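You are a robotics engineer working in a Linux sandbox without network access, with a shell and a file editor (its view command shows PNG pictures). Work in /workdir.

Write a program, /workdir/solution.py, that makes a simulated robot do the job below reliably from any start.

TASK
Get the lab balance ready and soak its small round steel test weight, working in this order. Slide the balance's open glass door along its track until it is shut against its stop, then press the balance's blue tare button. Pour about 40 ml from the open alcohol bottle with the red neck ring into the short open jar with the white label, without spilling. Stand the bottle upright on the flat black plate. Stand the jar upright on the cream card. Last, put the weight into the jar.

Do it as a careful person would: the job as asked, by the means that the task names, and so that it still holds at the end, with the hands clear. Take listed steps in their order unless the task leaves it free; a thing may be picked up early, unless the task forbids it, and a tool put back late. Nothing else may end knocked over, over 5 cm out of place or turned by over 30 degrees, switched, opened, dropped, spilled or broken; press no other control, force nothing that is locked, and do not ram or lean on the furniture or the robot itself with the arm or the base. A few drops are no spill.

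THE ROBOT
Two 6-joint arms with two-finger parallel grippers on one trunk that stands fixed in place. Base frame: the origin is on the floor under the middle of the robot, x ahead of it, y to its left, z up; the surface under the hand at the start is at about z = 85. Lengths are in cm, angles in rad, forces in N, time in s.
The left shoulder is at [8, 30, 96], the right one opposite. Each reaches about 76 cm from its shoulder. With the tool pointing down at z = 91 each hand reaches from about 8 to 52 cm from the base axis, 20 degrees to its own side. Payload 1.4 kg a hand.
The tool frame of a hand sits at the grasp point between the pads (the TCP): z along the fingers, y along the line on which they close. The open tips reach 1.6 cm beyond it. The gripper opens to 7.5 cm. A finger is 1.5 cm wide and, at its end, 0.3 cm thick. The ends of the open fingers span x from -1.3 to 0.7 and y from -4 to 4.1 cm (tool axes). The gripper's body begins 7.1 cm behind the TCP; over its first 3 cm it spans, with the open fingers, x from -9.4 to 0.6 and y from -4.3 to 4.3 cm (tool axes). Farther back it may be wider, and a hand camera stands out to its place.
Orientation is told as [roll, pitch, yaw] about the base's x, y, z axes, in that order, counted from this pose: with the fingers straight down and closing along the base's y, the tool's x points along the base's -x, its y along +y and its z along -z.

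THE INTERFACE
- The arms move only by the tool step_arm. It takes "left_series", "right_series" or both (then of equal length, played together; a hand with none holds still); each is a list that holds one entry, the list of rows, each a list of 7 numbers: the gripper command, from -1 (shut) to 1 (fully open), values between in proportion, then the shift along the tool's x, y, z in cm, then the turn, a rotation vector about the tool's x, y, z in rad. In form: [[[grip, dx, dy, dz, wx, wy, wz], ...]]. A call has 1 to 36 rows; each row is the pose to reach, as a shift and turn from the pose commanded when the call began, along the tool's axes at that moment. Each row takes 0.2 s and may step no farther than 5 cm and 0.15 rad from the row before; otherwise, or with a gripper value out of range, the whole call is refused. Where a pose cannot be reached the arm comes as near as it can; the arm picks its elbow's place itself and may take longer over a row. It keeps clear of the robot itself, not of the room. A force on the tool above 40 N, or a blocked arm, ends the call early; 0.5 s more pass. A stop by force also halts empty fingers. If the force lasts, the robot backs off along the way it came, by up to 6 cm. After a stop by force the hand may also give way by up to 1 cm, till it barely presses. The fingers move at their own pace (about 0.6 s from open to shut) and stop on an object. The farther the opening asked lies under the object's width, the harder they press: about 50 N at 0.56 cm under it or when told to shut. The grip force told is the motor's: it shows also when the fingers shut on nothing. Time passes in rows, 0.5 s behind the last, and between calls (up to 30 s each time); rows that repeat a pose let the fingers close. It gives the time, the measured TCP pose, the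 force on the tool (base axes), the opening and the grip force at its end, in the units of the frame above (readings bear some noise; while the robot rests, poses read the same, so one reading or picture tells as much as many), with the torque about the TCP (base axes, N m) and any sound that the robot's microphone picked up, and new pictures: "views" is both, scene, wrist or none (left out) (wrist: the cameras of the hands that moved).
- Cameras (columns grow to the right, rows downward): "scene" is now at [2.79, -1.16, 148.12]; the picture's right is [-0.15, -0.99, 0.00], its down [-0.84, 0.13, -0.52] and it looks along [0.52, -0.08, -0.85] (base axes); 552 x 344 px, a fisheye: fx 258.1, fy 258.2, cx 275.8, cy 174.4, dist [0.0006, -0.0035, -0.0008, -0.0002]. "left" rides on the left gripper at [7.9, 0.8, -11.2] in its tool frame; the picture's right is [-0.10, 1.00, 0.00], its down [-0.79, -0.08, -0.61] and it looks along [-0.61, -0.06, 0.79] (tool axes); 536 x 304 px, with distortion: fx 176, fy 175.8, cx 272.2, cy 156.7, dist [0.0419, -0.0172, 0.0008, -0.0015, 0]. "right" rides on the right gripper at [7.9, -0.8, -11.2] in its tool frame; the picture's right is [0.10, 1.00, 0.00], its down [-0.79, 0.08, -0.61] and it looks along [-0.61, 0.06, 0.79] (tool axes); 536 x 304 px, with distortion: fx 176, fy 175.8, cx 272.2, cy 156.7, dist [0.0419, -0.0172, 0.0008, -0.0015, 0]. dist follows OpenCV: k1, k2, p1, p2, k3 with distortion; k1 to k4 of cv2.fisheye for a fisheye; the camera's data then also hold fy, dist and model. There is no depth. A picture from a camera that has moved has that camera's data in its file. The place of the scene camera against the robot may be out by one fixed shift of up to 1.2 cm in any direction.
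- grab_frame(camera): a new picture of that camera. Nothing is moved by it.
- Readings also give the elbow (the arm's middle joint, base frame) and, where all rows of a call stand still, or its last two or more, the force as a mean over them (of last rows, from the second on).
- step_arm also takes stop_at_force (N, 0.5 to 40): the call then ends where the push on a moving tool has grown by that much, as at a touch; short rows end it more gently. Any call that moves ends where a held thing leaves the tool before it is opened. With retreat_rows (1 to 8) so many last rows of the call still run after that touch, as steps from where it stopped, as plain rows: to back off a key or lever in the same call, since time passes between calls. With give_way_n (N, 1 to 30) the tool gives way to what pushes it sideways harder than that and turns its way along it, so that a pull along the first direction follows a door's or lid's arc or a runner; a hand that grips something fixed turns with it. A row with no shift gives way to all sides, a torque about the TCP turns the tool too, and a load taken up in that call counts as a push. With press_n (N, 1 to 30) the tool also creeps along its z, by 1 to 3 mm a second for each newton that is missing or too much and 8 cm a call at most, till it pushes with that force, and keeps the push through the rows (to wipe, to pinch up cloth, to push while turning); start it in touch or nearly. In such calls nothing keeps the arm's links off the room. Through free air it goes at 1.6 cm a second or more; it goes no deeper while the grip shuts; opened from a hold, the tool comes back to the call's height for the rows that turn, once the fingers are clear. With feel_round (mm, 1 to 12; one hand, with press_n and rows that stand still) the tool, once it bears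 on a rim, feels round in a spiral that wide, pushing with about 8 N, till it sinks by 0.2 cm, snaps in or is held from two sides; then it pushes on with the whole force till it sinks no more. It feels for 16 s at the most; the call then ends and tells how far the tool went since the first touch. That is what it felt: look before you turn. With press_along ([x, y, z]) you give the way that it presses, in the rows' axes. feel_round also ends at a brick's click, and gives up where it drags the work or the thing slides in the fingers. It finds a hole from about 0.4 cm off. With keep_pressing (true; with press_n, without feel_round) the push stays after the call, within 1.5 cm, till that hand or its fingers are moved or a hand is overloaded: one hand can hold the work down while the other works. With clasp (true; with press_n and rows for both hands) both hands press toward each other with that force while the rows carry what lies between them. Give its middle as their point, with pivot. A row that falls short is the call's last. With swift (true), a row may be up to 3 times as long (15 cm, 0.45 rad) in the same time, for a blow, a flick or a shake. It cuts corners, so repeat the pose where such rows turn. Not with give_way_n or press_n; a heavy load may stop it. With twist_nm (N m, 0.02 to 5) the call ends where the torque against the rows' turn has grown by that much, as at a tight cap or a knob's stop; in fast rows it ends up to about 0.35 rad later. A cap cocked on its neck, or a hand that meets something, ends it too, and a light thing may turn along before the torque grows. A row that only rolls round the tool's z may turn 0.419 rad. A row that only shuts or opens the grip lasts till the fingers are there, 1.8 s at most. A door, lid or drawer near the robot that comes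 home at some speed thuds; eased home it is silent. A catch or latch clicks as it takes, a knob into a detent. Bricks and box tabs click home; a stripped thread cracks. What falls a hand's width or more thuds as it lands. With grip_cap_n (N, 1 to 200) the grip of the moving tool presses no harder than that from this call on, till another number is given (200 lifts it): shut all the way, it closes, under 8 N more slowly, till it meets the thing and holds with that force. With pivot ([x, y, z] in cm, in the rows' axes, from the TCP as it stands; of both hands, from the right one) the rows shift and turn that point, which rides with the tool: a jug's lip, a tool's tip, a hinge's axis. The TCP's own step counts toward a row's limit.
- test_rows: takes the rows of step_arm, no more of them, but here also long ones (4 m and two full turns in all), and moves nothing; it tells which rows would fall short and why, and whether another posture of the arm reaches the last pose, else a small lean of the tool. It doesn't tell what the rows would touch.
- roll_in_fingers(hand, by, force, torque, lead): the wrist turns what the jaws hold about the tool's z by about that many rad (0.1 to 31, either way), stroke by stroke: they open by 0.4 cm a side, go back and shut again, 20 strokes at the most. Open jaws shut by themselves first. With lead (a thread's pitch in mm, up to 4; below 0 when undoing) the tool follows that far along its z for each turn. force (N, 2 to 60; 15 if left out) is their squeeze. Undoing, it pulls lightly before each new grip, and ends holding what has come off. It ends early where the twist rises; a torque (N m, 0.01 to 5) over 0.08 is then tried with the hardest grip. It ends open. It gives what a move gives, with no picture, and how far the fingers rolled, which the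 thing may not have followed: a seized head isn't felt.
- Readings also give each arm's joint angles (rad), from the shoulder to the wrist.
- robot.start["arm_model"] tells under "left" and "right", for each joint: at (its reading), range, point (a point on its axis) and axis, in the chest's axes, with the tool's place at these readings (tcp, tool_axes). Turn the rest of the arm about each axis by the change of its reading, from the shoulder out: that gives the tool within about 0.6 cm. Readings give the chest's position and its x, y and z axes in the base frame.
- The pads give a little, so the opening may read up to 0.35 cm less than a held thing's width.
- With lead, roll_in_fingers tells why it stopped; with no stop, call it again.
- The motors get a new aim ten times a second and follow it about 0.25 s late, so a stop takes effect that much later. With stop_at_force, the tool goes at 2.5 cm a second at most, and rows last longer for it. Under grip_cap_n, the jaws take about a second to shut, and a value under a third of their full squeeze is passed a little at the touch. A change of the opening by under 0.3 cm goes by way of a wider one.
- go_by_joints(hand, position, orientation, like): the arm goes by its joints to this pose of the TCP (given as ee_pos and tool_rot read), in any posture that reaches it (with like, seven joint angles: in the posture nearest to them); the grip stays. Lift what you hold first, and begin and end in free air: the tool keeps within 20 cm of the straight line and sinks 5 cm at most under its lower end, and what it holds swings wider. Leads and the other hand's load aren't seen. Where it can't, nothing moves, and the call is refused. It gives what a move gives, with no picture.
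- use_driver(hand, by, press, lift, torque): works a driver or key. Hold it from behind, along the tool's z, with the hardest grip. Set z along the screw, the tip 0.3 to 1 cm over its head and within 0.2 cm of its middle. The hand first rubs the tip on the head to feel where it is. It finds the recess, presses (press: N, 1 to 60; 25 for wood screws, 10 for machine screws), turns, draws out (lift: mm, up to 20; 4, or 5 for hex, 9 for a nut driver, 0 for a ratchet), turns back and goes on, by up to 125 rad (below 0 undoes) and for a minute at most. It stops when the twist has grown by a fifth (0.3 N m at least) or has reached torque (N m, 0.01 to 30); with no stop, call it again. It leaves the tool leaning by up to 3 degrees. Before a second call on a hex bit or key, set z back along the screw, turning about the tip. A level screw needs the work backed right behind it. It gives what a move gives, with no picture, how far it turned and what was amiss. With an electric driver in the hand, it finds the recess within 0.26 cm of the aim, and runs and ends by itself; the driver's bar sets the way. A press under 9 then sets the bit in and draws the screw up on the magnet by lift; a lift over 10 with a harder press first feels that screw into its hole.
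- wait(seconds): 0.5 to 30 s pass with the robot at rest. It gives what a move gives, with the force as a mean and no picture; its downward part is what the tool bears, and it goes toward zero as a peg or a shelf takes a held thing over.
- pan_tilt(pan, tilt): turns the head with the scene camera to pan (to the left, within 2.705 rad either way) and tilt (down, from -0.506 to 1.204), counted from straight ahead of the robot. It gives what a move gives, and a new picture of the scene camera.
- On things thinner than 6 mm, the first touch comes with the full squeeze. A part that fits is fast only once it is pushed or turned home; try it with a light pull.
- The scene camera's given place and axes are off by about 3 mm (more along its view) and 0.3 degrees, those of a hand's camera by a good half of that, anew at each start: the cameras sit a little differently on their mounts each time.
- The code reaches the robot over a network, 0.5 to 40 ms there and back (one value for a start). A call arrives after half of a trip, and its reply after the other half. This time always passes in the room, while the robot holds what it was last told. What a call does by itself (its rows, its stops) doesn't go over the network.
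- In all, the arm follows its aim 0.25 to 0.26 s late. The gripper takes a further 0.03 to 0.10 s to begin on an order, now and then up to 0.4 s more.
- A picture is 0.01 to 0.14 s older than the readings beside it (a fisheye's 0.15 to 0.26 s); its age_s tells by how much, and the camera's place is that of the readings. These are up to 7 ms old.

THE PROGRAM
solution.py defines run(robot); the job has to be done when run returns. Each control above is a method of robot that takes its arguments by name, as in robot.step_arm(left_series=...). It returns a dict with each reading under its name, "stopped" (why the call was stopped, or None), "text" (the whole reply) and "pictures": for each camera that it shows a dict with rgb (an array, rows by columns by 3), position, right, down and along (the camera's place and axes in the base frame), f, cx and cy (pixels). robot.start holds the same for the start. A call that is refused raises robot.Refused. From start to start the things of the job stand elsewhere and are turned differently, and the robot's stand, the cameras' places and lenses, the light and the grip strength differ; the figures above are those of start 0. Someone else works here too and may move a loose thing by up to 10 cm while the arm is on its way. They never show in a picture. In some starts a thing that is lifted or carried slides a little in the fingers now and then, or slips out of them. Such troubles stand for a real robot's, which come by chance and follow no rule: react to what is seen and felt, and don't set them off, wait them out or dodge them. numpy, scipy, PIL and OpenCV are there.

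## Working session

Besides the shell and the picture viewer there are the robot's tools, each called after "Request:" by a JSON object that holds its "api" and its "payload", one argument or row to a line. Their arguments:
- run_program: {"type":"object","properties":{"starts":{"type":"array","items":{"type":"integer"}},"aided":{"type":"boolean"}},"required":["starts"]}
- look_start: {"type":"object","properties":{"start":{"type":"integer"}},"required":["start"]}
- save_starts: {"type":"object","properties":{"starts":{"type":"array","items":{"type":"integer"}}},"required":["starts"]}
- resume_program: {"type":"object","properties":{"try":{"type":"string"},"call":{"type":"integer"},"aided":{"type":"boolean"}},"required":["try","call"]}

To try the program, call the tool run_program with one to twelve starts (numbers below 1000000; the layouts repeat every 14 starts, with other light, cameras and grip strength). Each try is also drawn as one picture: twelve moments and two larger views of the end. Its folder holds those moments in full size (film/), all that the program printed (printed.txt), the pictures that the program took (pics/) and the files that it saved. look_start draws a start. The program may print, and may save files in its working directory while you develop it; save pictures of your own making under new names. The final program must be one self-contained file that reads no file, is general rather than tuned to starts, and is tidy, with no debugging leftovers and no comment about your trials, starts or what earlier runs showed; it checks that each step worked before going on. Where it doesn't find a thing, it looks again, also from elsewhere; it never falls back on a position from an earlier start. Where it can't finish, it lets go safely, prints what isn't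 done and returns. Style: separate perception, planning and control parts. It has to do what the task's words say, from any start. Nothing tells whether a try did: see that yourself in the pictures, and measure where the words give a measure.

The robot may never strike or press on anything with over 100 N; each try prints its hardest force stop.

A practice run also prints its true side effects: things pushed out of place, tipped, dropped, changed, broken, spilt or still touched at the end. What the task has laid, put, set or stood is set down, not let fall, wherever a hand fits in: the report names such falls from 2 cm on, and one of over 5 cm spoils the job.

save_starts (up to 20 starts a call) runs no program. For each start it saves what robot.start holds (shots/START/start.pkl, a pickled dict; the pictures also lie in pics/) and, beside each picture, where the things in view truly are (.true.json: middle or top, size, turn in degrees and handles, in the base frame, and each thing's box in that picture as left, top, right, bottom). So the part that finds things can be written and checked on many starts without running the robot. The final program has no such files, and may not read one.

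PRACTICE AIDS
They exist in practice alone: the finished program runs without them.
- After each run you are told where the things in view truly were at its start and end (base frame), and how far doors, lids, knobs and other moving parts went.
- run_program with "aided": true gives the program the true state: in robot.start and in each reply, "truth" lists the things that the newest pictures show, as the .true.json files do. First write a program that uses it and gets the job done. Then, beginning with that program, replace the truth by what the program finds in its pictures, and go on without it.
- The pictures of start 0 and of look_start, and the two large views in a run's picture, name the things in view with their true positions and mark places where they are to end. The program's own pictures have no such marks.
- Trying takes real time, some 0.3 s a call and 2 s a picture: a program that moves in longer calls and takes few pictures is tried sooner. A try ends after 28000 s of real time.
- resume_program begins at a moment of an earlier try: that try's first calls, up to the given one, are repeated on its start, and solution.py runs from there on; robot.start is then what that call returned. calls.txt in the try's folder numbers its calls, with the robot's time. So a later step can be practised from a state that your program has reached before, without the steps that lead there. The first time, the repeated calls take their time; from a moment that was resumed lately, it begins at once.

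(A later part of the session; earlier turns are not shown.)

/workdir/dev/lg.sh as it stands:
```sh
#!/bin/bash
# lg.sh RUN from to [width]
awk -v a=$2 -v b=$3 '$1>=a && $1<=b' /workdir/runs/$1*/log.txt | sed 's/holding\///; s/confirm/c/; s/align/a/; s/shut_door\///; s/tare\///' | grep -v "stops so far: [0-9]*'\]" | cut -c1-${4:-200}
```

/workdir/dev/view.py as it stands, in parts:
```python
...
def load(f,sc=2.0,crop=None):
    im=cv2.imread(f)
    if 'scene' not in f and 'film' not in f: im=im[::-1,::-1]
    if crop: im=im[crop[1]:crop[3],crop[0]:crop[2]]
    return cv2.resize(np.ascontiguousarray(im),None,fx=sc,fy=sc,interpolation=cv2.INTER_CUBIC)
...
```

Request:
{"api": "run_program", "payload": {
  "starts": [27,41,15,16,17,19,20,21,22,23],
  "aided": true
}}

```text
start 27: the program ran to its end; ended at 325 s after 183 calls; force stops 0; side effects: test weight on the floor; picture: runs/021_start27/film.png
truly, at the start (base frame, cm): lab balance side door middle [57.3, -56.0, 104.2], slid to 10.8 (shut 0.0, open 10.8); alcohol bottle middle [43.6, -53.7, 91.4], turned -134.0 degrees; nozzle tip jar middle [53.8, -30.8, 89.4], turned 108.0 degrees; black shim plate middle [32.3, -49.3, 85.1], turned 0.0 degrees; lot card middle [40.2, -39.8, 85.0], turned 173.0 degrees; test weight middle [63.4, -10.3, 86.8], turned -179.0 degrees; balance pan middle [69.8, -48.3, 94.3], turned 165.0 degrees; lab beaker middle [29.0, -64.3, 89.7], turned -135.0 degrees; lab balance middle [70.5, -45.8, 100.5], turned 165.0 degrees
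truly, at the end (base frame, cm): lab balance side door middle [60.1, -45.6, 104.2], slid to 0.0 (shut 0.0, open 10.8); lab balance tare button middle [67.2, -35.2, 91.1], slid to -0.0 (shut 0.0, open 0.2); alcohol bottle middle [32.7, -49.5, 91.7], turned -139.0 degrees; nozzle tip jar middle [40.0, -39.8, 89.4], turned 83.0 degrees; black shim plate middle [32.3, -49.3, 85.1], turned 0.0 degrees; lot card middle [40.2, -39.8, 85.0], turned 173.0 degrees; test weight middle [43.1, 65.4, 1.2], turned -162.0 degrees; lab beaker middle [29.0, -64.3, 89.7], turned -135.0 degrees; nozzle tip middle [16.3, -68.6, 86.5], turned -135.0 degrees; nozzle tip middle [14.1, -70.7, 86.5], turned -135.0 degrees; nozzle tip middle [12.0, -72.8, 86.5], turned -135.0 degrees; nozzle tip middle [9.9, -75.0, 86.5], turned -135.0 degrees; sponge middle [21.2, -79.2, 86.6]; lid middle [42.4, -77.8, 85.8], turned -135.0 degrees; white print button middle [54.8, -71.1, 96.6], slid to -0.0 (shut 0.0, open 0.4)
truly, parts that move: lab balance side door slides from 0 (shut) to 108 (open) mm: 108 at the start, -0 to 108 on the way, 0 at the end; white print button slides from 0 (shut) to 4 (open) mm: -0 at the start, -0 to -0 on the way, -0 at the end; printer power switch turns from 0 (shut) to 90 (open) degrees: 90 at the start, 90 to 90 on the way, 90 at the end; lab balance tare button slides from 0 (shut) to 2 (open) mm: -0 at the start, -0 to 2 on the way, -0 at the end; curing box drawer slides from 0 (shut) to 160 (open) mm: 0 at the start, 0 to 0 on the way, 0 at the end
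 23 !! shut_door/_push_door:2108 None ['heard: thud']
 77   POUR (True, array([ 54.  , -30.84,  85.  ])) 2.25 -0.98 44.02 2.3 tilt 81.77
141 !! recover stopped in row 3 (right hand): the held thing left the tool; the commanded pose is now the measured one ['heard: thud', 'stopped in row 3 (right hand): the held thing left the tool; the
Stopped, as the weight cannot be found. Not done: put the weight into the jar; check the result.
calls 183 pics 79 cpu 86

start 41: the program ran to its end; ended at 292 s after 169 calls; force stops 0; side effects: none; picture: runs/021_start41/film.png
truly, at the start (base frame, cm): lab balance side door middle [57.3, -56.0, 104.2], slid to 10.8 (shut 0.0, open 10.8); alcohol bottle middle [43.6, -53.7, 91.4], turned -134.0 degrees; nozzle tip jar middle [53.8, -30.8, 89.4], turned 108.0 degrees; black shim plate middle [32.3, -49.3, 85.1], turned 0.0 degrees; lot card middle [40.2, -39.8, 85.0], turned 173.0 degrees; test weight middle [63.4, -10.3, 86.8], turned -179.0 degrees; balance pan middle [69.8, -48.3, 94.3], turned 165.0 degrees; lab beaker middle [29.0, -64.3, 89.7], turned -135.0 degrees; lab balance middle [70.5, -45.8, 100.5], turned 165.0 degrees
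truly, at the end (base frame, cm): lab balance side door middle [60.1, -45.6, 104.2], slid to 0.0 (shut 0.0, open 10.8); lab balance tare button middle [67.2, -35.2, 91.1], slid to -0.0 (shut 0.0, open 0.2); alcohol bottle middle [32.6, -49.4, 91.7], turned -154.0 degrees; nozzle tip jar middle [40.2, -39.8, 89.4], turned 84.0 degrees; black shim plate middle [32.3, -49.3, 85.1], turned 0.0 degrees; lot card middle [40.2, -39.8, 85.0], turned 173.0 degrees; test weight middle [40.1, -39.7, 87.2], turned 149.0 degrees; lab beaker middle [29.0, -64.3, 89.7], turned -135.0 degrees; nozzle tip middle [16.3, -68.6, 86.5], turned -135.0 degrees; nozzle tip middle [14.1, -70.7, 86.5], turned -135.0 degrees; nozzle tip middle [12.0, -72.8, 86.5], turned -135.0 degrees; nozzle tip middle [9.9, -75.0, 86.5], turned -135.0 degrees; sponge middle [21.2, -79.2, 86.6]; lid middle [42.4, -77.8, 85.8], turned -135.0 degrees; white print button middle [54.8, -71.1, 96.6], slid to -0.0 (shut 0.0, open 0.4)
truly, parts that move: lab balance side door slides from 0 (shut) to 108 (open) mm: 108 at the start, -0 to 108 on the way, 0 at the end; white print button slides from 0 (shut) to 4 (open) mm: -0 at the start, -0 to -0 on the way, -0 at the end; printer power switch turns from 0 (shut) to 90 (open) degrees: 90 at the start, 90 to 90 on the way, 90 at the end; lab balance tare button slides from 0 (shut) to 2 (open) mm: -0 at the start, -0 to 2 on the way, -0 at the end; curing box drawer slides from 0 (shut) to 160 (open) mm: 0 at the start, 0 to 0 on the way, 0 at the end
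 80   POUR (True, array([ 53.83, -30.79,  85.  ])) 2.25 -1.02 43.98 2.3 tilt 82.26
132   find weight scene True [ 63.35 -10.43  85.  ] [ 60.76 -14.95  85.  ] 0.0 [0.84 1.  ]
134   INSPECT False [ 60.68 -15.06  -0.53] [([60.6, -14.9, 86.8], 180.0, 0)]
calls 169 pics 73 cpu 78

start 15: the program ran to its end; ended at 370 s after 215 calls; force stops 0; side effects: none; picture: runs/021_start15/film.png
truly, at the start (base frame, cm): lab balance side door middle [75.1, -4.1, 104.2], slid to 10.8 (shut 0.0, open 10.8); alcohol bottle middle [66.4, -15.8, 91.4], turned 99.0 degrees; nozzle tip jar middle [58.0, 14.0, 89.4], turned -90.0 degrees; black shim plate middle [51.9, -16.8, 85.1], turned -112.0 degrees; lot card middle [48.7, 9.3, 85.0], turned -80.0 degrees; test weight middle [50.7, 29.8, 86.8], turned -45.0 degrees; lab beaker middle [61.0, -30.0, 89.7], turned -90.0 degrees; nozzle tip middle [55.0, -48.0, 86.5], turned -90.0 degrees; nozzle tip middle [55.0, -51.0, 86.5], turned -90.0 degrees; sponge middle [66.0, -46.0, 86.6]; curing box cord middle [75.8, 39.4, 85.8]; pre-inked stamp middle [55.0, 65.0, 88.7], turned -90.0 degrees; lid middle [80.0, -30.0, 85.8], turned -90.0 degrees; curing box plug middle [80.8, 35.0, 90.2], turned -90.0 degrees; balance pan middle [78.6, 10.2, 94.3], turned -150.0 degrees
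truly, at the end (base frame, cm): lab balance side door middle [69.7, 5.2, 104.2], slid to 0.0 (shut 0.0, open 10.8); lab balance tare button middle [67.4, 17.6, 91.1], slid to -0.0 (shut 0.0, open 0.2); alcohol bottle middle [52.1, -16.7, 91.7], turned 102.0 degrees; nozzle tip jar middle [48.5, 9.5, 89.4], turned -88.0 degrees; black shim plate middle [51.9, -16.8, 85.1], turned -112.0 degrees; lot card middle [48.7, 9.3, 85.0], turned -81.0 degrees; test weight middle [48.0, 9.7, 87.2], turned -69.0 degrees; nozzle tip middle [55.0, -51.0, 86.5], turned -90.0 degrees; nozzle tip middle [55.0, -48.0, 86.5], turned -90.0 degrees; nozzle tip middle [55.0, -45.0, 86.5], turned -90.0 degrees; nozzle tip middle [55.0, -42.0, 86.5], turned -90.0 degrees; pre-inked stamp middle [55.0, 65.0, 88.7], turned -90.0 degrees
truly, parts that move: lab balance side door slides from 0 (shut) to 108 (open) mm: 108 at the start, -0 to 108 on the way, 0 at the end; white print button slides from 0 (shut) to 4 (open) mm: -0 at the start, -0 to -0 on the way, -0 at the end; printer power switch turns from 0 (shut) to 90 (open) degrees: 90 at the start, 90 to 90 on the way, 90 at the end; lab balance tare button slides from 0 (shut) to 2 (open) mm: -0 at the start, -0 to 2 on the way, -0 at the end; purple start button slides from 0 (shut) to 4 (open) mm: -0 at the start, -0 to -0 on the way, -0 at the end; curing box drawer slides from 0 (shut) to 160 (open) mm: 0 at the start, 0 to 0 on the way, 0 at the end
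111   POUR (True, array([58.13, 14.  , 85.  ])) 0.79 25.19 -39.81 3.3 tilt 81.62
calls 215 pics 78 cpu 86

start 16: the program ran to its end; ended at 359 s after 200 calls; force stops 0; side effects: none; picture: runs/021_start16/film.png
truly, at the start (base frame, cm): lab balance side door middle [75.1, -9.1, 104.2], slid to 10.8 (shut 0.0, open 10.8); lab balance tare button middle [67.4, 12.6, 91.1], slid to -0.0 (shut 0.0, open 0.2); alcohol bottle middle [66.1, -24.0, 91.4], turned -95.0 degrees; nozzle tip jar middle [51.5, 14.0, 89.4], turned -101.0 degrees; black shim plate middle [56.1, -25.7, 85.1], turned -171.0 degrees; lot card middle [50.4, -4.1, 85.0], turned 5.0 degrees; test weight middle [53.5, 26.1, 86.8], turned -176.0 degrees; lab beaker middle [61.0, -35.0, 89.7], turned -90.0 degrees; nozzle tip middle [55.0, -50.0, 86.5], turned -90.0 degrees; nozzle tip middle [55.0, -53.0, 86.5], turned -90.0 degrees; nozzle tip middle [55.0, -56.0, 86.5], turned -90.0 degrees; sponge middle [66.0, -51.0, 86.6]; pre-inked stamp middle [55.0, 60.0, 88.7], turned -90.0 degrees; curing box cord middle [75.8, 34.4, 85.8]; curing box plug middle [80.8, 30.0, 90.2], turned -90.0 degrees; lid middle [80.0, -35.0, 85.8], turned -90.0 degrees
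truly, at the end (base frame, cm): lab balance side door middle [69.7, 0.2, 104.2], slid to 0.0 (shut 0.0, open 10.8); lab balance tare button middle [67.4, 12.6, 91.1], slid to -0.0 (shut 0.0, open 0.2); alcohol bottle middle [56.5, -25.7, 91.7], turned -80.0 degrees; nozzle tip jar middle [50.5, -4.2, 89.4], turned -120.0 degrees; black shim plate middle [56.1, -25.7, 85.1], turned -171.0 degrees; lot card middle [50.4, -4.1, 85.0], turned 5.0 degrees; test weight middle [50.4, -4.2, 87.2], turned 151.0 degrees; nozzle tip middle [55.0, -50.0, 86.5], turned -90.0 degrees; nozzle tip middle [55.0, -53.0, 86.5], turned -90.0 degrees; nozzle tip middle [55.0, -47.0, 86.5], turned -90.0 degrees; pre-inked stamp middle [55.0, 60.0, 88.7], turned -90.0 degrees
truly, parts that move: lab balance side door slides from 0 (shut) to 108 (open) mm: 108 at the start, -0 to 108 on the way, 0 at the end; lab balance tare button slides from 0 (shut) to 2 (open) mm: -0 at the start, -0 to 2 on the way, -0 at the end; white print button slides from 0 (shut) to 4 (open) mm: -0 at the start, -0 to -0 on the way, -0 at the end; printer power switch turns from 0 (shut) to 90 (open) degrees: 90 at the start, 90 to 90 on the way, 90 at the end; purple start button slides from 0 (shut) to 4 (open) mm: -0 at the start, -0 to -0 on the way, -0 at the end; curing box drawer slides from 0 (shut) to 160 (open) mm: 0 at the start, 0 to 0 on the way, 0 at the end; curing time dial turns from 0 (shut) to 180 (open) degrees: 0 at the start, 0 to 0 on the way, 0 at the end
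 97   POUR (True, array([51.87, 13.99, 85.  ])) 1.64 28.76 -26.24 2.8 tilt 81.51
calls 200 pics 73 cpu 77

start 17: the program ran to its end; ended at 344 s after 191 calls; force stops 0; side effects: none; picture: runs/021_start17/film.png
truly, at the start (base frame, cm): lab balance side door middle [70.1, 0.9, 104.2], slid to 10.8 (shut 0.0, open 10.8); alcohol bottle middle [48.9, -6.6, 91.4], turned 63.0 degrees; nozzle tip jar middle [45.5, 17.4, 89.4], turned -99.0 degrees; black shim plate middle [45.4, -20.8, 85.1], turned -138.0 degrees; lot card middle [45.1, 5.7, 85.0], turned 50.0 degrees; test weight middle [43.7, 37.2, 86.8], turned -104.0 degrees; lab beaker middle [56.0, -25.0, 89.7], turned -90.0 degrees; nozzle tip middle [50.0, -46.0, 86.5], turned -90.0 degrees; sponge middle [61.0, -41.0, 86.6]; curing box cord middle [70.8, 44.4, 85.8]; lid middle [75.0, -25.0, 85.8], turned -90.0 degrees; curing box plug middle [75.8, 40.0, 90.2], turned -90.0 degrees; balance pan middle [73.6, 15.2, 94.3], turned -150.0 degrees; lab balance middle [72.3, 17.5, 100.5], turned -150.0 degrees; degreaser spray bottle middle [77.0, -47.0, 96.2], turned 110.0 degrees; pre-inked stamp middle [50.0, 70.0, 88.7], turned -90.0 degrees
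truly, at the end (base frame, cm): lab balance side door middle [64.7, 10.2, 104.2], slid to 0.0 (shut 0.0, open 10.8); lab balance tare button middle [62.4, 22.6, 91.1], slid to -0.0 (shut 0.0, open 0.2); alcohol bottle middle [45.6, -21.1, 91.7], turned 51.0 degrees; nozzle tip jar middle [45.0, 5.8, 89.4], turned -113.0 degrees; black shim plate middle [45.4, -20.8, 85.1], turned -138.0 degrees; lot card middle [45.1, 5.7, 85.0], turned 50.0 degrees; test weight middle [45.0, 5.8, 87.2], turned -147.0 degrees; nozzle tip middle [50.0, -46.0, 86.5], turned -90.0 degrees; nozzle tip middle [50.0, -43.0, 86.5], turned -90.0 degrees; nozzle tip middle [50.0, -40.0, 86.5], turned -90.0 degrees; nozzle tip middle [50.0, -37.0, 86.5], turned -90.0 degrees; pre-inked stamp middle [50.0, 70.0, 88.7], turned -90.0 degrees
truly, parts that move: lab balance side door slides from 0 (shut) to 108 (open) mm: 108 at the start, -0 to 108 on the way, 0 at the end; white print button slides from 0 (shut) to 4 (open) mm: -0 at the start, -0 to -0 on the way, -0 at the end; printer power switch turns from 0 (shut) to 90 (open) degrees: 90 at the start, 90 to 90 on the way, 90 at the end; lab balance tare button slides from 0 (shut) to 2 (open) mm: -0 at the start, -0 to 2 on the way, -0 at the end; purple start button slides from 0 (shut) to 4 (open) mm: -0 at the start, -0 to -0 on the way, -0 at the end; curing box drawer slides from 0 (shut) to 160 (open) mm: 0 at the start, 0 to 0 on the way, 0 at the end
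101   POUR (True, array([45.89, 17.42, 85.  ])) 2.25 -17.53 -62.53 2.3 tilt 81.54
calls 191 pics 74 cpu 84

start 19: the program ran to its end; ended at 348 s after 198 calls; force stops 0; side effects: none; picture: runs/021_start19/film.png
truly, at the start (base frame, cm): lab balance side door middle [75.1, -4.1, 104.2], slid to 10.8 (shut 0.0, open 10.8); lab balance tare button middle [67.4, 17.6, 91.1], slid to -0.0 (shut 0.0, open 0.2); alcohol bottle middle [66.3, -16.6, 91.4], turned 157.0 degrees; nozzle tip jar middle [53.7, 11.8, 89.4], turned 158.0 degrees; black shim plate middle [56.2, -20.2, 85.1], turned 154.0 degrees; lot card middle [55.0, 2.0, 85.0], turned -90.0 degrees; test weight middle [49.4, 26.0, 86.8], turned 64.0 degrees; lab beaker middle [61.0, -30.0, 89.7], turned -90.0 degrees; nozzle tip middle [55.0, -48.0, 86.5], turned -90.0 degrees; nozzle tip middle [55.0, -51.0, 86.5], turned -90.0 degrees; sponge middle [66.0, -46.0, 86.6]; curing box cord middle [75.8, 39.4, 85.8]; pre-inked stamp middle [55.0, 65.0, 88.7], turned -90.0 degrees; lid middle [80.0, -30.0, 85.8], turned -90.0 degrees; curing box plug middle [80.8, 35.0, 90.2], turned -90.0 degrees; balance pan middle [78.6, 10.2, 94.3], turned -150.0 degrees
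truly, at the end (base frame, cm): lab balance side door middle [69.7, 5.2, 104.2], slid to 0.0 (shut 0.0, open 10.8); lab balance tare button middle [67.4, 17.6, 91.1], slid to -0.0 (shut 0.0, open 0.2); alcohol bottle middle [56.5, -20.2, 91.7], turned 163.0 degrees; nozzle tip jar middle [55.2, 1.9, 89.4], turned 149.0 degrees; black shim plate middle [56.2, -20.2, 85.1], turned 154.0 degrees; lot card middle [55.0, 2.0, 85.0], turned -90.0 degrees; test weight middle [54.4, 2.7, 87.2], turned 32.0 degrees; nozzle tip middle [55.0, -51.0, 86.5], turned -90.0 degrees; nozzle tip middle [55.0, -48.0, 86.5], turned -90.0 degrees; nozzle tip middle [55.0, -45.0, 86.5], turned -90.0 degrees; nozzle tip middle [55.0, -42.0, 86.5], turned -90.0 degrees; pre-inked stamp middle [55.0, 65.0, 88.7], turned -90.0 degrees
truly, parts that move: lab balance side door slides from 0 (shut) to 108 (open) mm: 108 at the start, -0 to 108 on the way, 0 at the end; lab balance tare button slides from 0 (shut) to 2 (open) mm: -0 at the start, -0 to 2 on the way, -0 at the end; printer power switch turns from 0 (shut) to 90 (open) degrees: 90 at the start, 90 to 90 on the way, 90 at the end; white print button slides from 0 (shut) to 4 (open) mm: -0 at the start, -0 to -0 on the way, -0 at the end; purple start button slides from 0 (shut) to 4 (open) mm: -0 at the start, -0 to -0 on the way, -0 at the end; curing box drawer slides from 0 (shut) to 160 (open) mm: 0 at the start, 0 to 0 on the way, 0 at the end
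 97   POUR (True, array([53.85, 11.65, 85.  ])) 1.7 26.06 -28.94 2.8 tilt 81.57
calls 198 pics 73 cpu 79

start 20: the program ran to its end; ended at 350 s after 197 calls; force stops 0; side effects: none; picture: runs/021_start20/film.png
truly, at the start (base frame, cm): lab balance side door middle [75.1, -4.1, 104.2], slid to 10.8 (shut 0.0, open 10.8); lab balance tare button middle [67.4, 17.6, 91.1], slid to -0.0 (shut 0.0, open 0.2); alcohol bottle middle [60.1, -12.3, 91.4], turned -18.0 degrees; nozzle tip jar middle [53.1, 12.0, 89.4], turned 67.0 degrees; black shim plate middle [56.8, -17.3, 85.1], turned 157.0 degrees; lot card middle [49.4, 1.6, 85.0], turned 78.0 degrees; test weight middle [55.4, 29.5, 86.8], turned -42.0 degrees; lab beaker middle [61.0, -30.0, 89.7], turned -90.0 degrees; nozzle tip middle [55.0, -48.0, 86.5], turned -90.0 degrees; nozzle tip middle [55.0, -51.0, 86.5], turned -90.0 degrees; sponge middle [66.0, -46.0, 86.6]; curing box cord middle [75.8, 39.4, 85.8]; pre-inked stamp middle [55.0, 65.0, 88.7], turned -90.0 degrees; lid middle [80.0, -30.0, 85.8], turned -90.0 degrees; curing box plug middle [80.8, 35.0, 90.2], turned -90.0 degrees; balance pan middle [78.6, 10.2, 94.3], turned -150.0 degrees
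truly, at the end (base frame, cm): lab balance side door middle [69.7, 5.2, 104.2], slid to 0.0 (shut 0.0, open 10.8); lab balance tare button middle [67.4, 17.6, 91.1], slid to -0.0 (shut 0.0, open 0.2); alcohol bottle middle [57.2, -17.4, 91.7], turned -22.0 degrees; nozzle tip jar middle [49.2, 1.8, 89.4], turned 66.0 degrees; black shim plate middle [56.7, -17.4, 85.1], turned 157.0 degrees; lot card middle [49.3, 1.7, 85.0], turned 77.0 degrees; test weight middle [49.1, 2.0, 87.2], turned -79.0 degrees; nozzle tip middle [55.0, -51.0, 86.5], turned -90.0 degrees; nozzle tip middle [55.0, -48.0, 86.5], turned -90.0 degrees; nozzle tip middle [55.0, -45.0, 86.5], turned -90.0 degrees; pre-inked stamp middle [55.0, 65.0, 88.7], turned -90.0 degrees; nozzle tip middle [55.0, -42.0, 86.5], turned -90.0 degrees
truly, parts that move: lab balance side door slides from 0 (shut) to 108 (open) mm: 108 at the start, -0 to 108 on the way, 0 at the end; lab balance tare button slides from 0 (shut) to 2 (open) mm: -0 at the start, -0 to 2 on the way, -0 at the end; printer power switch turns from 0 (shut) to 90 (open) degrees: 90 at the start, 90 to 90 on the way, 90 at the end; white print button slides from 0 (shut) to 4 (open) mm: -0 at the start, -0 to -0 on the way, -0 at the end; purple start button slides from 0 (shut) to 4 (open) mm: -0 at the start, -0 to -0 on the way, -0 at the end; curing box drawer slides from 0 (shut) to 160 (open) mm: 0 at the start, 0 to 0 on the way, 0 at the end; curing time dial turns from 0 (shut) to 180 (open) degrees: 0 at the start, 0 to 0 on the way, 0 at the end
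 25 !! shut_door/_push_door:2108 None ['heard: thud']
 50   find jar scene True [53.46 12.03 85.  ] [60.2   5.18 85.  ] 0.0 [0.59 1.  ]
 97   POUR (True, array([60.2 ,  5.04, 85.  ])) 1.6 2.84 -52.16 2.8 tilt 81.76
calls 197 pics 77 cpu 83

start 21: the program ran to its end; ended at 396 s after 227 calls; force stops 0; side effects: none; picture: runs/021_start21/film.png
truly, at the start (base frame, cm): lab balance side door middle [75.1, -14.1, 104.2], slid to 10.8 (shut 0.0, open 10.8); lab balance tare button middle [67.4, 7.6, 91.1], slid to -0.0 (shut 0.0, open 0.2); alcohol bottle middle [59.5, -27.9, 91.4], turned 87.0 degrees; nozzle tip jar middle [48.1, 3.0, 89.4], turned -170.0 degrees; black shim plate middle [50.1, -29.6, 85.1], turned 47.0 degrees; lot card middle [51.3, -14.5, 85.0], turned -106.0 degrees; test weight middle [51.2, 16.9, 86.8], turned 105.0 degrees; lab beaker middle [61.0, -40.0, 89.7], turned -90.0 degrees; nozzle tip middle [55.0, -52.0, 86.5], turned -90.0 degrees; nozzle tip middle [55.0, -55.0, 86.5], turned -90.0 degrees; pre-inked stamp middle [55.0, 55.0, 88.7], turned -90.0 degrees; nozzle tip middle [55.0, -58.0, 86.5], turned -90.0 degrees; nozzle tip middle [55.0, -61.0, 86.5], turned -90.0 degrees; curing box cord middle [75.8, 29.4, 85.8]; sponge middle [66.0, -56.0, 86.6]; curing box plug middle [80.8, 25.0, 90.2], turned -90.0 degrees
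truly, at the end (base frame, cm): lab balance side door middle [69.7, -4.8, 104.2], slid to 0.0 (shut 0.0, open 10.8); alcohol bottle middle [50.3, -29.7, 91.7], turned 85.0 degrees; nozzle tip jar middle [51.6, -14.7, 89.4], turned 178.0 degrees; black shim plate middle [50.1, -29.6, 85.1], turned 47.0 degrees; lot card middle [51.3, -14.5, 85.0], turned -106.0 degrees; test weight middle [51.8, -14.8, 87.2], turned 77.0 degrees; pre-inked stamp middle [55.0, 55.0, 88.7], turned -90.0 degrees; nozzle tip middle [55.0, -52.0, 86.5], turned -90.0 degrees
truly, parts that move: lab balance side door slides from 0 (shut) to 108 (open) mm: 108 at the start, -0 to 108 on the way, 0 at the end; lab balance tare button slides from 0 (shut) to 2 (open) mm: -0 at the start, -0 to 2 on the way, -0 at the end; printer power switch turns from 0 (shut) to 90 (open) degrees: 90 at the start, 90 to 90 on the way, 90 at the end; white print button slides from 0 (shut) to 4 (open) mm: -0 at the start, -0 to -0 on the way, -0 at the end; purple start button slides from 0 (shut) to 4 (open) mm: -0 at the start, -0 to -0 on the way, -0 at the end; curing box drawer slides from 0 (shut) to 160 (open) mm: 0 at the start, 0 to 0 on the way, 0 at the end
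108   POUR (True, array([48.06,  2.9 , 85.  ])) 2.15 22.96 -22.04 2.3 tilt 81.49
calls 227 pics 81 cpu 90

start 22: the program ran to its end; ended at 338 s after 194 calls; force stops 0; side effects: none; picture: runs/021_start22/film.png
truly, at the start (base frame, cm): lab balance side door middle [75.1, 0.9, 104.2], slid to 10.8 (shut 0.0, open 10.8); alcohol bottle middle [65.8, -11.1, 91.4], turned -122.0 degrees; nozzle tip jar middle [53.9, 18.6, 89.4], turned -47.0 degrees; black shim plate middle [50.7, -13.8, 85.1], turned -32.0 degrees; lot card middle [50.1, 7.3, 85.0], turned -157.0 degrees; lab beaker middle [61.0, -25.0, 89.7], turned -90.0 degrees; nozzle tip middle [55.0, -46.0, 86.5], turned -90.0 degrees; sponge middle [66.0, -41.0, 86.6]; curing box cord middle [75.8, 44.4, 85.8]; lid middle [80.0, -25.0, 85.8], turned -90.0 degrees; curing box plug middle [80.8, 40.0, 90.2], turned -90.0 degrees; balance pan middle [78.6, 15.2, 94.3], turned -150.0 degrees; pre-inked stamp middle [55.0, 70.0, 88.7], turned -90.0 degrees; lab balance middle [77.3, 17.5, 100.5], turned -150.0 degrees
truly, at the end (base frame, cm): lab balance side door middle [69.7, 10.2, 104.2], slid to 0.0 (shut 0.0, open 10.8); lab balance tare button middle [67.4, 22.6, 91.1], slid to -0.0 (shut 0.0, open 0.2); alcohol bottle middle [50.8, -14.1, 91.7], turned -123.0 degrees; nozzle tip jar middle [50.0, 7.3, 89.4], turned -61.0 degrees; black shim plate middle [50.7, -13.8, 85.1], turned -32.0 degrees; lot card middle [50.1, 7.3, 85.0], turned -157.0 degrees; test weight middle [50.2, 7.3, 87.2], turned -101.0 degrees; nozzle tip middle [55.0, -46.0, 86.5], turned -90.0 degrees; nozzle tip middle [55.0, -43.0, 86.5], turned -90.0 degrees; nozzle tip middle [55.0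, -40.0, 86.5], turned -90.0 degrees; nozzle tip middle [55.0, -37.0, 86.5], turned -90.0 degrees; pre-inked stamp middle [55.0, 70.0, 88.7], turned -90.0 degrees
truly, parts that move: lab balance side door slides from 0 (shut) to 108 (open) mm: 108 at the start, -0 to 108 on the way, 0 at the end; white print button slides from 0 (shut) to 4 (open) mm: -0 at the start, -0 to -0 on the way, -0 at the end; printer power switch turns from 0 (shut) to 90 (open) degrees: 90 at the start, 90 to 90 on the way, 90 at the end; lab balance tare button slides from 0 (shut) to 2 (open) mm: -0 at the start, -0 to 2 on the way, -0 at the end; purple start button slides from 0 (shut) to 4 (open) mm: -0 at the start, -0 to -0 on the way, -0 at the end; curing box drawer slides from 0 (shut) to 160 (open) mm: 0 at the start, 0 to 0 on the way, 0 at the end
 25 !! shut_door/_push_door:2108 None ['heard: thud']
102   POUR (True, array([54.12, 18.78, 85.  ])) 2.0 -13.1 -58.1 2.8 tilt 81.54
calls 194 pics 74 cpu 79

start 23: the program ran to its end; ended at 352 s after 207 calls; force stops 0; side effects: none; picture: runs/021_start23/film.png
truly, at the start (base frame, cm): lab balance side door middle [70.1, 0.9, 104.2], slid to 10.8 (shut 0.0, open 10.8); alcohol bottle middle [60.2, -9.1, 91.4], turned -13.0 degrees; nozzle tip jar middle [50.3, 20.7, 89.4], turned 7.0 degrees; black shim plate middle [58.7, -3.0, 85.1], turned -155.0 degrees; lot card middle [45.7, 9.3, 85.0], turned -4.0 degrees; test weight middle [50.8, 32.0, 86.8], turned -88.0 degrees; nozzle tip middle [50.0, -43.0, 86.5], turned -90.0 degrees; lab beaker middle [56.0, -25.0, 89.7], turned -90.0 degrees; nozzle tip middle [50.0, -46.0, 86.5], turned -90.0 degrees; sponge middle [61.0, -41.0, 86.6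]; curing box cord middle [70.8, 44.4, 85.8]; lid middle [75.0, -25.0, 85.8], turned -90.0 degrees; curing box plug middle [75.8, 40.0, 90.2], turned -90.0 degrees; balance pan middle [73.6, 15.2, 94.3], turned -150.0 degrees; lab balance middle [72.3, 17.5, 100.5], turned -150.0 degrees; degreaser spray bottle middle [77.0, -47.0, 96.2], turned 110.0 degrees
truly, at the end (base frame, cm): lab balance side door middle [64.7, 10.2, 104.2], slid to 0.0 (shut 0.0, open 10.8); lab balance tare button middle [62.4, 22.6, 91.1], slid to -0.0 (shut 0.0, open 0.2); alcohol bottle middle [59.0, -3.1, 91.7], turned -14.0 degrees; nozzle tip jar middle [45.7, 9.3, 89.4], turned -8.0 degrees; black shim plate middle [58.7, -3.0, 85.1], turned -155.0 degrees; lot card middle [45.7, 9.3, 85.0], turned -4.0 degrees; test weight middle [45.8, 9.3, 87.2], turned -118.0 degrees; nozzle tip middle [50.0, -46.0, 86.5], turned -90.0 degrees; nozzle tip middle [50.0, -43.0, 86.5], turned -90.0 degrees; nozzle tip middle [50.0, -40.0, 86.5], turned -90.0 degrees; nozzle tip middle [50.0, -37.0, 86.5], turned -90.0 degrees; pre-inked stamp middle [50.0, 70.0, 88.7], turned -90.0 degrees
truly, parts that move: lab balance side door slides from 0 (shut) to 108 (open) mm: 108 at the start, -0 to 108 on the way, 0 at the end; white print button slides from 0 (shut) to 4 (open) mm: -0 at the start, -0 to -0 on the way, -0 at the end; printer power switch turns from 0 (shut) to 90 (open) degrees: 90 at the start, 90 to 90 on the way, 90 at the end; lab balance tare button slides from 0 (shut) to 2 (open) mm: -0 at the start, -0 to 2 on the way, -0 at the end; purple start button slides from 0 (shut) to 4 (open) mm: -0 at the start, -0 to -0 on the way, -0 at the end; curing box drawer slides from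 0 (shut) to 160 (open) mm: 0 at the start, 0 to 0 on the way, 0 at the end
 29 !! shut_door/_push_door:2108 None ['heard: thud']
101   POUR (True, array([50.41, 20.66, 85.  ])) 2.25 -11.84 -56.84 2.3 tilt 81.51
calls 207 pics 78 cpu 85
```

```bash
cd /workdir/dev; ./lg.sh 021_start27 125 150 200; cat tr.py; python tr.py 021_start27 130 145 weight
```

```text
126 stand:2219/c R fin+95 pla+76 car+96 jar+56 bot+74 wei+73 bal?75 bea+73 | d 0.07 0.0 | car[ 0.1 -0. ] pla[-0.1 -0.2] bot[ 0. -0.] jar[ 0.3 -0.1] wei[ 0.  -0.1]
127 soak/c S car?72 wei+85 bal+93 bea+69 but+96 kno+90 | wei[ 0.  -0.1]
127   TAKE weight right 4.8 head 18.85 lean 38.0
130 soak/travel/c R fin+90 wei+78 bal+82 kno+90 | d 0.12 0.0 | wei[ 0.  -0.1]
132 soak/travel/c R fin+89 wei+79 bal?88 | d 0.05 0.1 | wei[ 0.  -0.1]
134 soak/_grip:2012/a/c R fin+92 wei+67 but?95 | d 0.04 0.0 | wei[ 0.  -0.1]
134   a True [ 0.02 -0.05 -0.06] [ 0.03  0.28 -0.04]
136 soak/_grip:2015/a/c R fin+95 wei+68 | d 0.07 0.0 | wei[ 0.  -0.1]
136   a True [-0.02 -0.06 -0.02] [-0.24 -0.03  0.11]
138 soak/_grip:2015/a/c R fin+95 wei+74 | d 0.02 0.0 | wei[ 0.  -0.1]
138   a True [0.1  0.07 0.04] [ 0.3  -0.13  0.12]
141 !! recover stopped in row 3 (right hand): the held thing left the tool; the commanded pose is now the measured one ['heard: thud', 'stopped in row 3 (right hand): the held thing left the tool; the
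145   find weight scene False [ 63.5  -10.25  85.  ]   [0.75 1.  ]
145   find weight scene False [ 63.5  -10.25  85.  ]   [0.75 1.  ]
146   find weight scene False [ 63.5  -10.25  85.  ]   [0.75 1.  ]
146   find weight scene False [ 63.5  -10.25  85.  ]   [0.75 1.  ]
147   find weight scene False [ 63.5  -10.25  85.  ]   [0.75 1.  ]
147   find weight scene False [ 63.5  -10.25  85.  ]   [0.75 1.  ]
148   find weight scene False [ 63.5  -10.25  85.  ]   [0.75 1.  ]
148   find weight scene False [ 63.5  -10.25  85.  ]   [0.75 1.  ]
# tr.py RUN from to thing : trace with truth
from rp import *
L=load(sys.argv[1]); nm=NAMES[sys.argv[4]]
for i in range(int(sys.argv[2]),min(len(L),int(sys.argv[3])+1)):
    t,r,a=L[i]; w={x['name']:x for x in r.get('truth',[])}.get(nm); s=[k for k in SIDES if k+'_series' in a['args']]
    print(i,t[-28:],a['tool'][:4],r.get('time',''),*([r[s[0]+'_ee_pos'],r[s[0]+'_opening'],r[s[0]+'_grip_force']] if s else []),w and (w['centre'],w['tilt']))
130 soak/holding/travel/confirm grab  ([63.4, -10.3, 86.8], 0)
131 soak/holding/travel step 234.4 [53.63, -13.16, 95.44] 4.99 0.1 ([63.4, -10.3, 86.8], 0)
132 soak/holding/travel/confirm grab  ([63.4, -10.3, 86.8], 0)
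133 soak/holding/travel step 236.7 [60.24, -10.85, 93.67] 4.99 0.2 ([63.4, -10.3, 86.8], 0)
134 ing/_grip:2012/align/confirm grab  ([63.4, -10.3, 86.8], 0)
135 oak/holding/_grip:2015/align step 239.1 [61.47, -10.32, 91.96] 4.99 0.0 ([63.4, -10.3, 86.8], 0)
136 ing/_grip:2015/align/confirm grab  ([63.4, -10.3, 86.8], 0)
137 oak/holding/_grip:2015/align step 241.4 [62.88, -9.73, 90.25] 4.99 0.0 ([63.4, -10.3, 86.8], 0)
138 ing/_grip:2015/align/confirm grab  ([63.4, -10.3, 86.8], 0)
139 soak/holding/_grip:2016 step 243.6 [63.01, -9.63, 90.34] 1.4 55.0 ([63.4, -10.3, 86.8], 0)
140 soak/holding/_grip:2020 step 245.6 [63.12, -9.65, 92.91] 0.03 27.3 ([63.8, -5.7, 85.6], 172)
141 recover step 246.6 [63.47, -9.61, 93.41] 0.03 39.3 ([42.9, 65.1, 3.9], 61)
142 recover wait 247.8 ([43.1, 65.4, 1.2], 90)
143 recover step 250.1 [62.84, -9.65, 98.08] 0.03 39.8 ([43.1, 65.4, 1.2], 90)
144 cover/search/withdraw/travel step 255.5 [17.27, -51.73, 101.97] 0.03 39.4 ([43.1, 65.4, 1.2], 90)
145 recover/search/head_pictures pan_ 256.5 ([43.1, 65.4, 1.2], 90)
```

```bash
cd /workdir; grep -n "^13[6-9]\|^14[01]" runs/021_start27/calls.txt | cut -c1-200; cat > dev/x_grip.py <<'E'
import numpy as np
from scipy.spatial.transform import Rotation
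CAP = 200
def run(robot):
    r = robot.step_arm(right_series=[[[-1,0,0,0,0,0,0]]*4], grip_cap_n=CAP)
    R = Rotation.from_euler('xyz', r['right_tool_rot']).as_matrix() @ np.diag([-1.,1,-1]); up = R[2]
    def show(r):
        w = [t for t in r.get('truth', []) if t['name'] == 'test weight']
        print(r['time'], r['right_ee_pos'][2], r['right_opening'], r['right_grip_force'], w and (w[0]['centre'], w[0]['tilt']), r['stopped'])
    show(r)
    show(robot.step_arm(right_series=[[[-1,*(up*s),0,0,0] for s in (0.3,0.9,1.6,2.2,2.5,2.5)]]))
    for k in range(3): show(robot.wait(seconds=0.7))
E
cp dev/x_grip.py solution.py
```

```text
136:136 239.2 s grab_frame
137:137 241.4 s step_arm
138:138 241.4 s grab_frame
139:139 243.6 s step_arm
140:140 245.6 s step_arm
141:141 246.6 s step_arm
```

Request:
{"api": "resume_program", "payload": {
  "try": "021_start27",
  "call": 138,
  "aided": true
}}

```text
start 27: the program ran to its end; ended at 249 s after 5 calls; force stops 0; side effects: test weight is still touched; picture: runs/022_start27/film.png
truly, at the start (base frame, cm): lab balance side door middle [57.3, -56.0, 104.2], slid to 10.8 (shut 0.0, open 10.8); alcohol bottle middle [43.6, -53.7, 91.4], turned -134.0 degrees; nozzle tip jar middle [53.8, -30.8, 89.4], turned 108.0 degrees; black shim plate middle [32.3, -49.3, 85.1], turned 0.0 degrees; lot card middle [40.2, -39.8, 85.0], turned 173.0 degrees; test weight middle [63.4, -10.3, 86.8], turned -179.0 degrees; balance pan middle [69.8, -48.3, 94.3], turned 165.0 degrees; lab beaker middle [29.0, -64.3, 89.7], turned -135.0 degrees; lab balance middle [70.5, -45.8, 100.5], turned 165.0 degrees
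truly, at the end (base frame, cm): lab balance side door middle [60.1, -45.6, 104.2], slid to 0.0 (shut 0.0, open 10.8); alcohol bottle middle [32.8, -49.6, 91.7], turned -140.0 degrees; nozzle tip jar middle [39.8, -39.7, 89.4], turned 83.0 degrees; black shim plate middle [32.3, -49.3, 85.1], turned 0.0 degrees; lot card middle [40.2, -39.8, 85.0], turned 173.0 degrees; test weight middle [62.9, -10.4, 88.3], turned -179.0 degrees; curing box cord middle [88.6, -25.7, 85.8]; curing box plug middle [89.0, -32.4, 90.2], turned -135.0 degrees; pre-inked stamp middle [91.9, 7.1, 88.7], turned -135.0 degrees; balance pan middle [69.8, -48.3, 94.3], turned 165.0 degrees; lab balance middle [70.5, -45.8, 100.5], turned 165.0 degrees; curing box drawer middle [104.4, -13.8, 88.2], slid to 0.0 (shut 0.0, open 16.0)
truly, parts that move: lab balance side door slides from 0 (shut) to 108 (open) mm: 108 at the start, -0 to 108 on the way, 0 at the end; printer power switch turns from 0 (shut) to 90 (open) degrees: 90 at the start, 90 to 90 on the way, 90 at the end; curing box drawer slides from 0 (shut) to 160 (open) mm: 0 at the start, 0 to 0 on the way, 0 at the end
243.8 90.43 1.4 54.8 ([63.4, -10.3, 86.8], 0) None
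245.5 91.98 1.4 55.1 ([62.9, -10.4, 88.3], 1) None
246.8 91.98 1.4 54.5 ([62.9, -10.4, 88.3], 1) None
247.9 91.98 1.4 54.7 ([62.9, -10.4, 88.3], 1) None
249.2 91.99 1.4 54.7 ([62.9, -10.4, 88.3], 1) None
```

```bash
cd /workdir; sed -i 's/for s in (0.3,0.9,1.6,2.2,2.5,2.5)/for s in (0.3,1.0,2.0,3.0,3.6,3.6)/' dev/x_grip.py; cp dev/x_grip.py solution.py; python - <<'E'
import sys; sys.path.insert(0,'dev')
import pickle, numpy as np
L=pickle.load(open('runs/021_start27/log.pkl','rb'))
for i in (139,140,141): print(np.round(L[i][2]['args']['right_series'][0],2).tolist(), L[i][1]['right_ft_force'], L[i][1]['text'].split('\n')[:2])
E
```

```text
[[-1.0, 0.0, 0.0, 0.0, 0.0, 0.0, 0.0], [-1.0, 0.0, 0.0, 0.0, 0.0, 0.0, 0.0], [-1.0, 0.0, 0.0, 0.0, 0.0, 0.0, 0.0], [-1.0, 0.0, 0.0, 0.0, 0.0, 0.0, 0.0]] [-8.0, -2.0, -0.4] ['time: 243.6', 'left_ee_pos: [17.96, 51.03, 101.16]']
[[-1.0, -0.46, -0.01, -0.52, -0.0, -0.0, 0.0], [-1.0, -0.97, -0.01, -0.99, -0.0, -0.01, 0.0], [-1.0, -1.52, -0.03, -1.52, -0.0, -0.01, 0.0], [-1.0, -1.88, -0.05, -1.88, -0.0, -0.02, 0.0], [-1.0, -2.05, -0.06, -2.02, -0.0, -0.01, 0.0], [-1.0, -2.16, -0.06, -2.08, -0.0, -0.01, 0.0], [-1.0, -2.27, -0.06, -2.12, -0.0, -0.02, 0.0]] [-6.8, -1.8, -2.5] ['time: 245.6', 'left_ee_pos: [17.96, 51.03, 101.16]']
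[[-1.0, -0.3, -0.01, -0.23, 0.0, 0.0, -0.0], [-1.0, -0.6, -0.03, -0.63, 0.0, 0.0, -0.0], [-1.0, -1.09, -0.05, -1.23, 0.0, 0.01, -0.0], [-1.0, -1.58, -0.08, -1.83, 0.0, 0.01, -0.0], [-1.0, -2.07, -0.11, -2.44, 0.0, 0.01, -0.0], [-1.0, -2.56, -0.13, -3.04, 0.0, 0.01, -0.0], [-1.0, -3.04, -0.16, -3.63, 0.0, 0.02, -0.0], [-1.0, -3.33, -0.18, -4.02, 0.0, 0.02, -0.0], [-1.0, -3.43, -0.2, -4.2, 0.0, 0.02, -0.0], [-1.0, -3.36, -0.2, -4.17, 0.0, 0.02, -0.0]] [-0.3, -0.5, -0.4] ['time: 246.6', 'left_ee_pos: [17.97, 51.03, 101.16]']
```

Request:
{"api": "resume_program", "payload": {
  "try": "021_start27",
  "call": 138,
  "aided": true
}}

```text
start 27: the program ran to its end; ended at 249 s after 5 calls; force stops 0; side effects: test weight is still touched; picture: runs/023_start27/film.png
truly, at the start (base frame, cm): lab balance side door middle [57.3, -56.0, 104.2], slid to 10.8 (shut 0.0, open 10.8); alcohol bottle middle [43.6, -53.7, 91.4], turned -134.0 degrees; nozzle tip jar middle [53.8, -30.8, 89.4], turned 108.0 degrees; black shim plate middle [32.3, -49.3, 85.1], turned 0.0 degrees; lot card middle [40.2, -39.8, 85.0], turned 173.0 degrees; test weight middle [63.4, -10.3, 86.8], turned -179.0 degrees; balance pan middle [69.8, -48.3, 94.3], turned 165.0 degrees; lab beaker middle [29.0, -64.3, 89.7], turned -135.0 degrees; lab balance middle [70.5, -45.8, 100.5], turned 165.0 degrees
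truly, at the end (base frame, cm): lab balance side door middle [60.1, -45.6, 104.2], slid to 0.0 (shut 0.0, open 10.8); alcohol bottle middle [32.8, -49.6, 91.7], turned -140.0 degrees; nozzle tip jar middle [39.8, -39.7, 89.4], turned 83.0 degrees; black shim plate middle [32.3, -49.3, 85.1], turned 0.0 degrees; lot card middle [40.2, -39.8, 85.0], turned 173.0 degrees; test weight middle [63.0, -10.4, 89.6], turned -179.0 degrees; curing box cord middle [88.6, -25.7, 85.8]; curing box plug middle [89.0, -32.4, 90.2], turned -135.0 degrees; pre-inked stamp middle [91.9, 7.1, 88.7], turned -135.0 degrees; balance pan middle [69.8, -48.3, 94.3], turned 165.0 degrees; lab balance middle [70.5, -45.8, 100.5], turned 165.0 degrees; curing box drawer middle [104.4, -13.8, 88.2], slid to 0.0 (shut 0.0, open 16.0)
truly, parts that move: lab balance side door slides from 0 (shut) to 108 (open) mm: 108 at the start, 0 to 108 on the way, 0 at the end; curing box drawer slides from 0 (shut) to 160 (open) mm: 0 at the start, 0 to 0 on the way, 0 at the end
243.6 90.45 1.39 54.6 ([63.4, -10.3, 86.8], 0) None
245.3 93.21 1.39 55.3 ([62.9, -10.4, 89.6], 1) None
246.6 93.22 1.39 55.1 ([62.9, -10.4, 89.6], 1) None
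247.8 93.22 1.39 55.4 ([63.0, -10.4, 89.6], 1) None
249.0 93.22 1.39 55.7 ([63.0, -10.4, 89.6], 1) None
```

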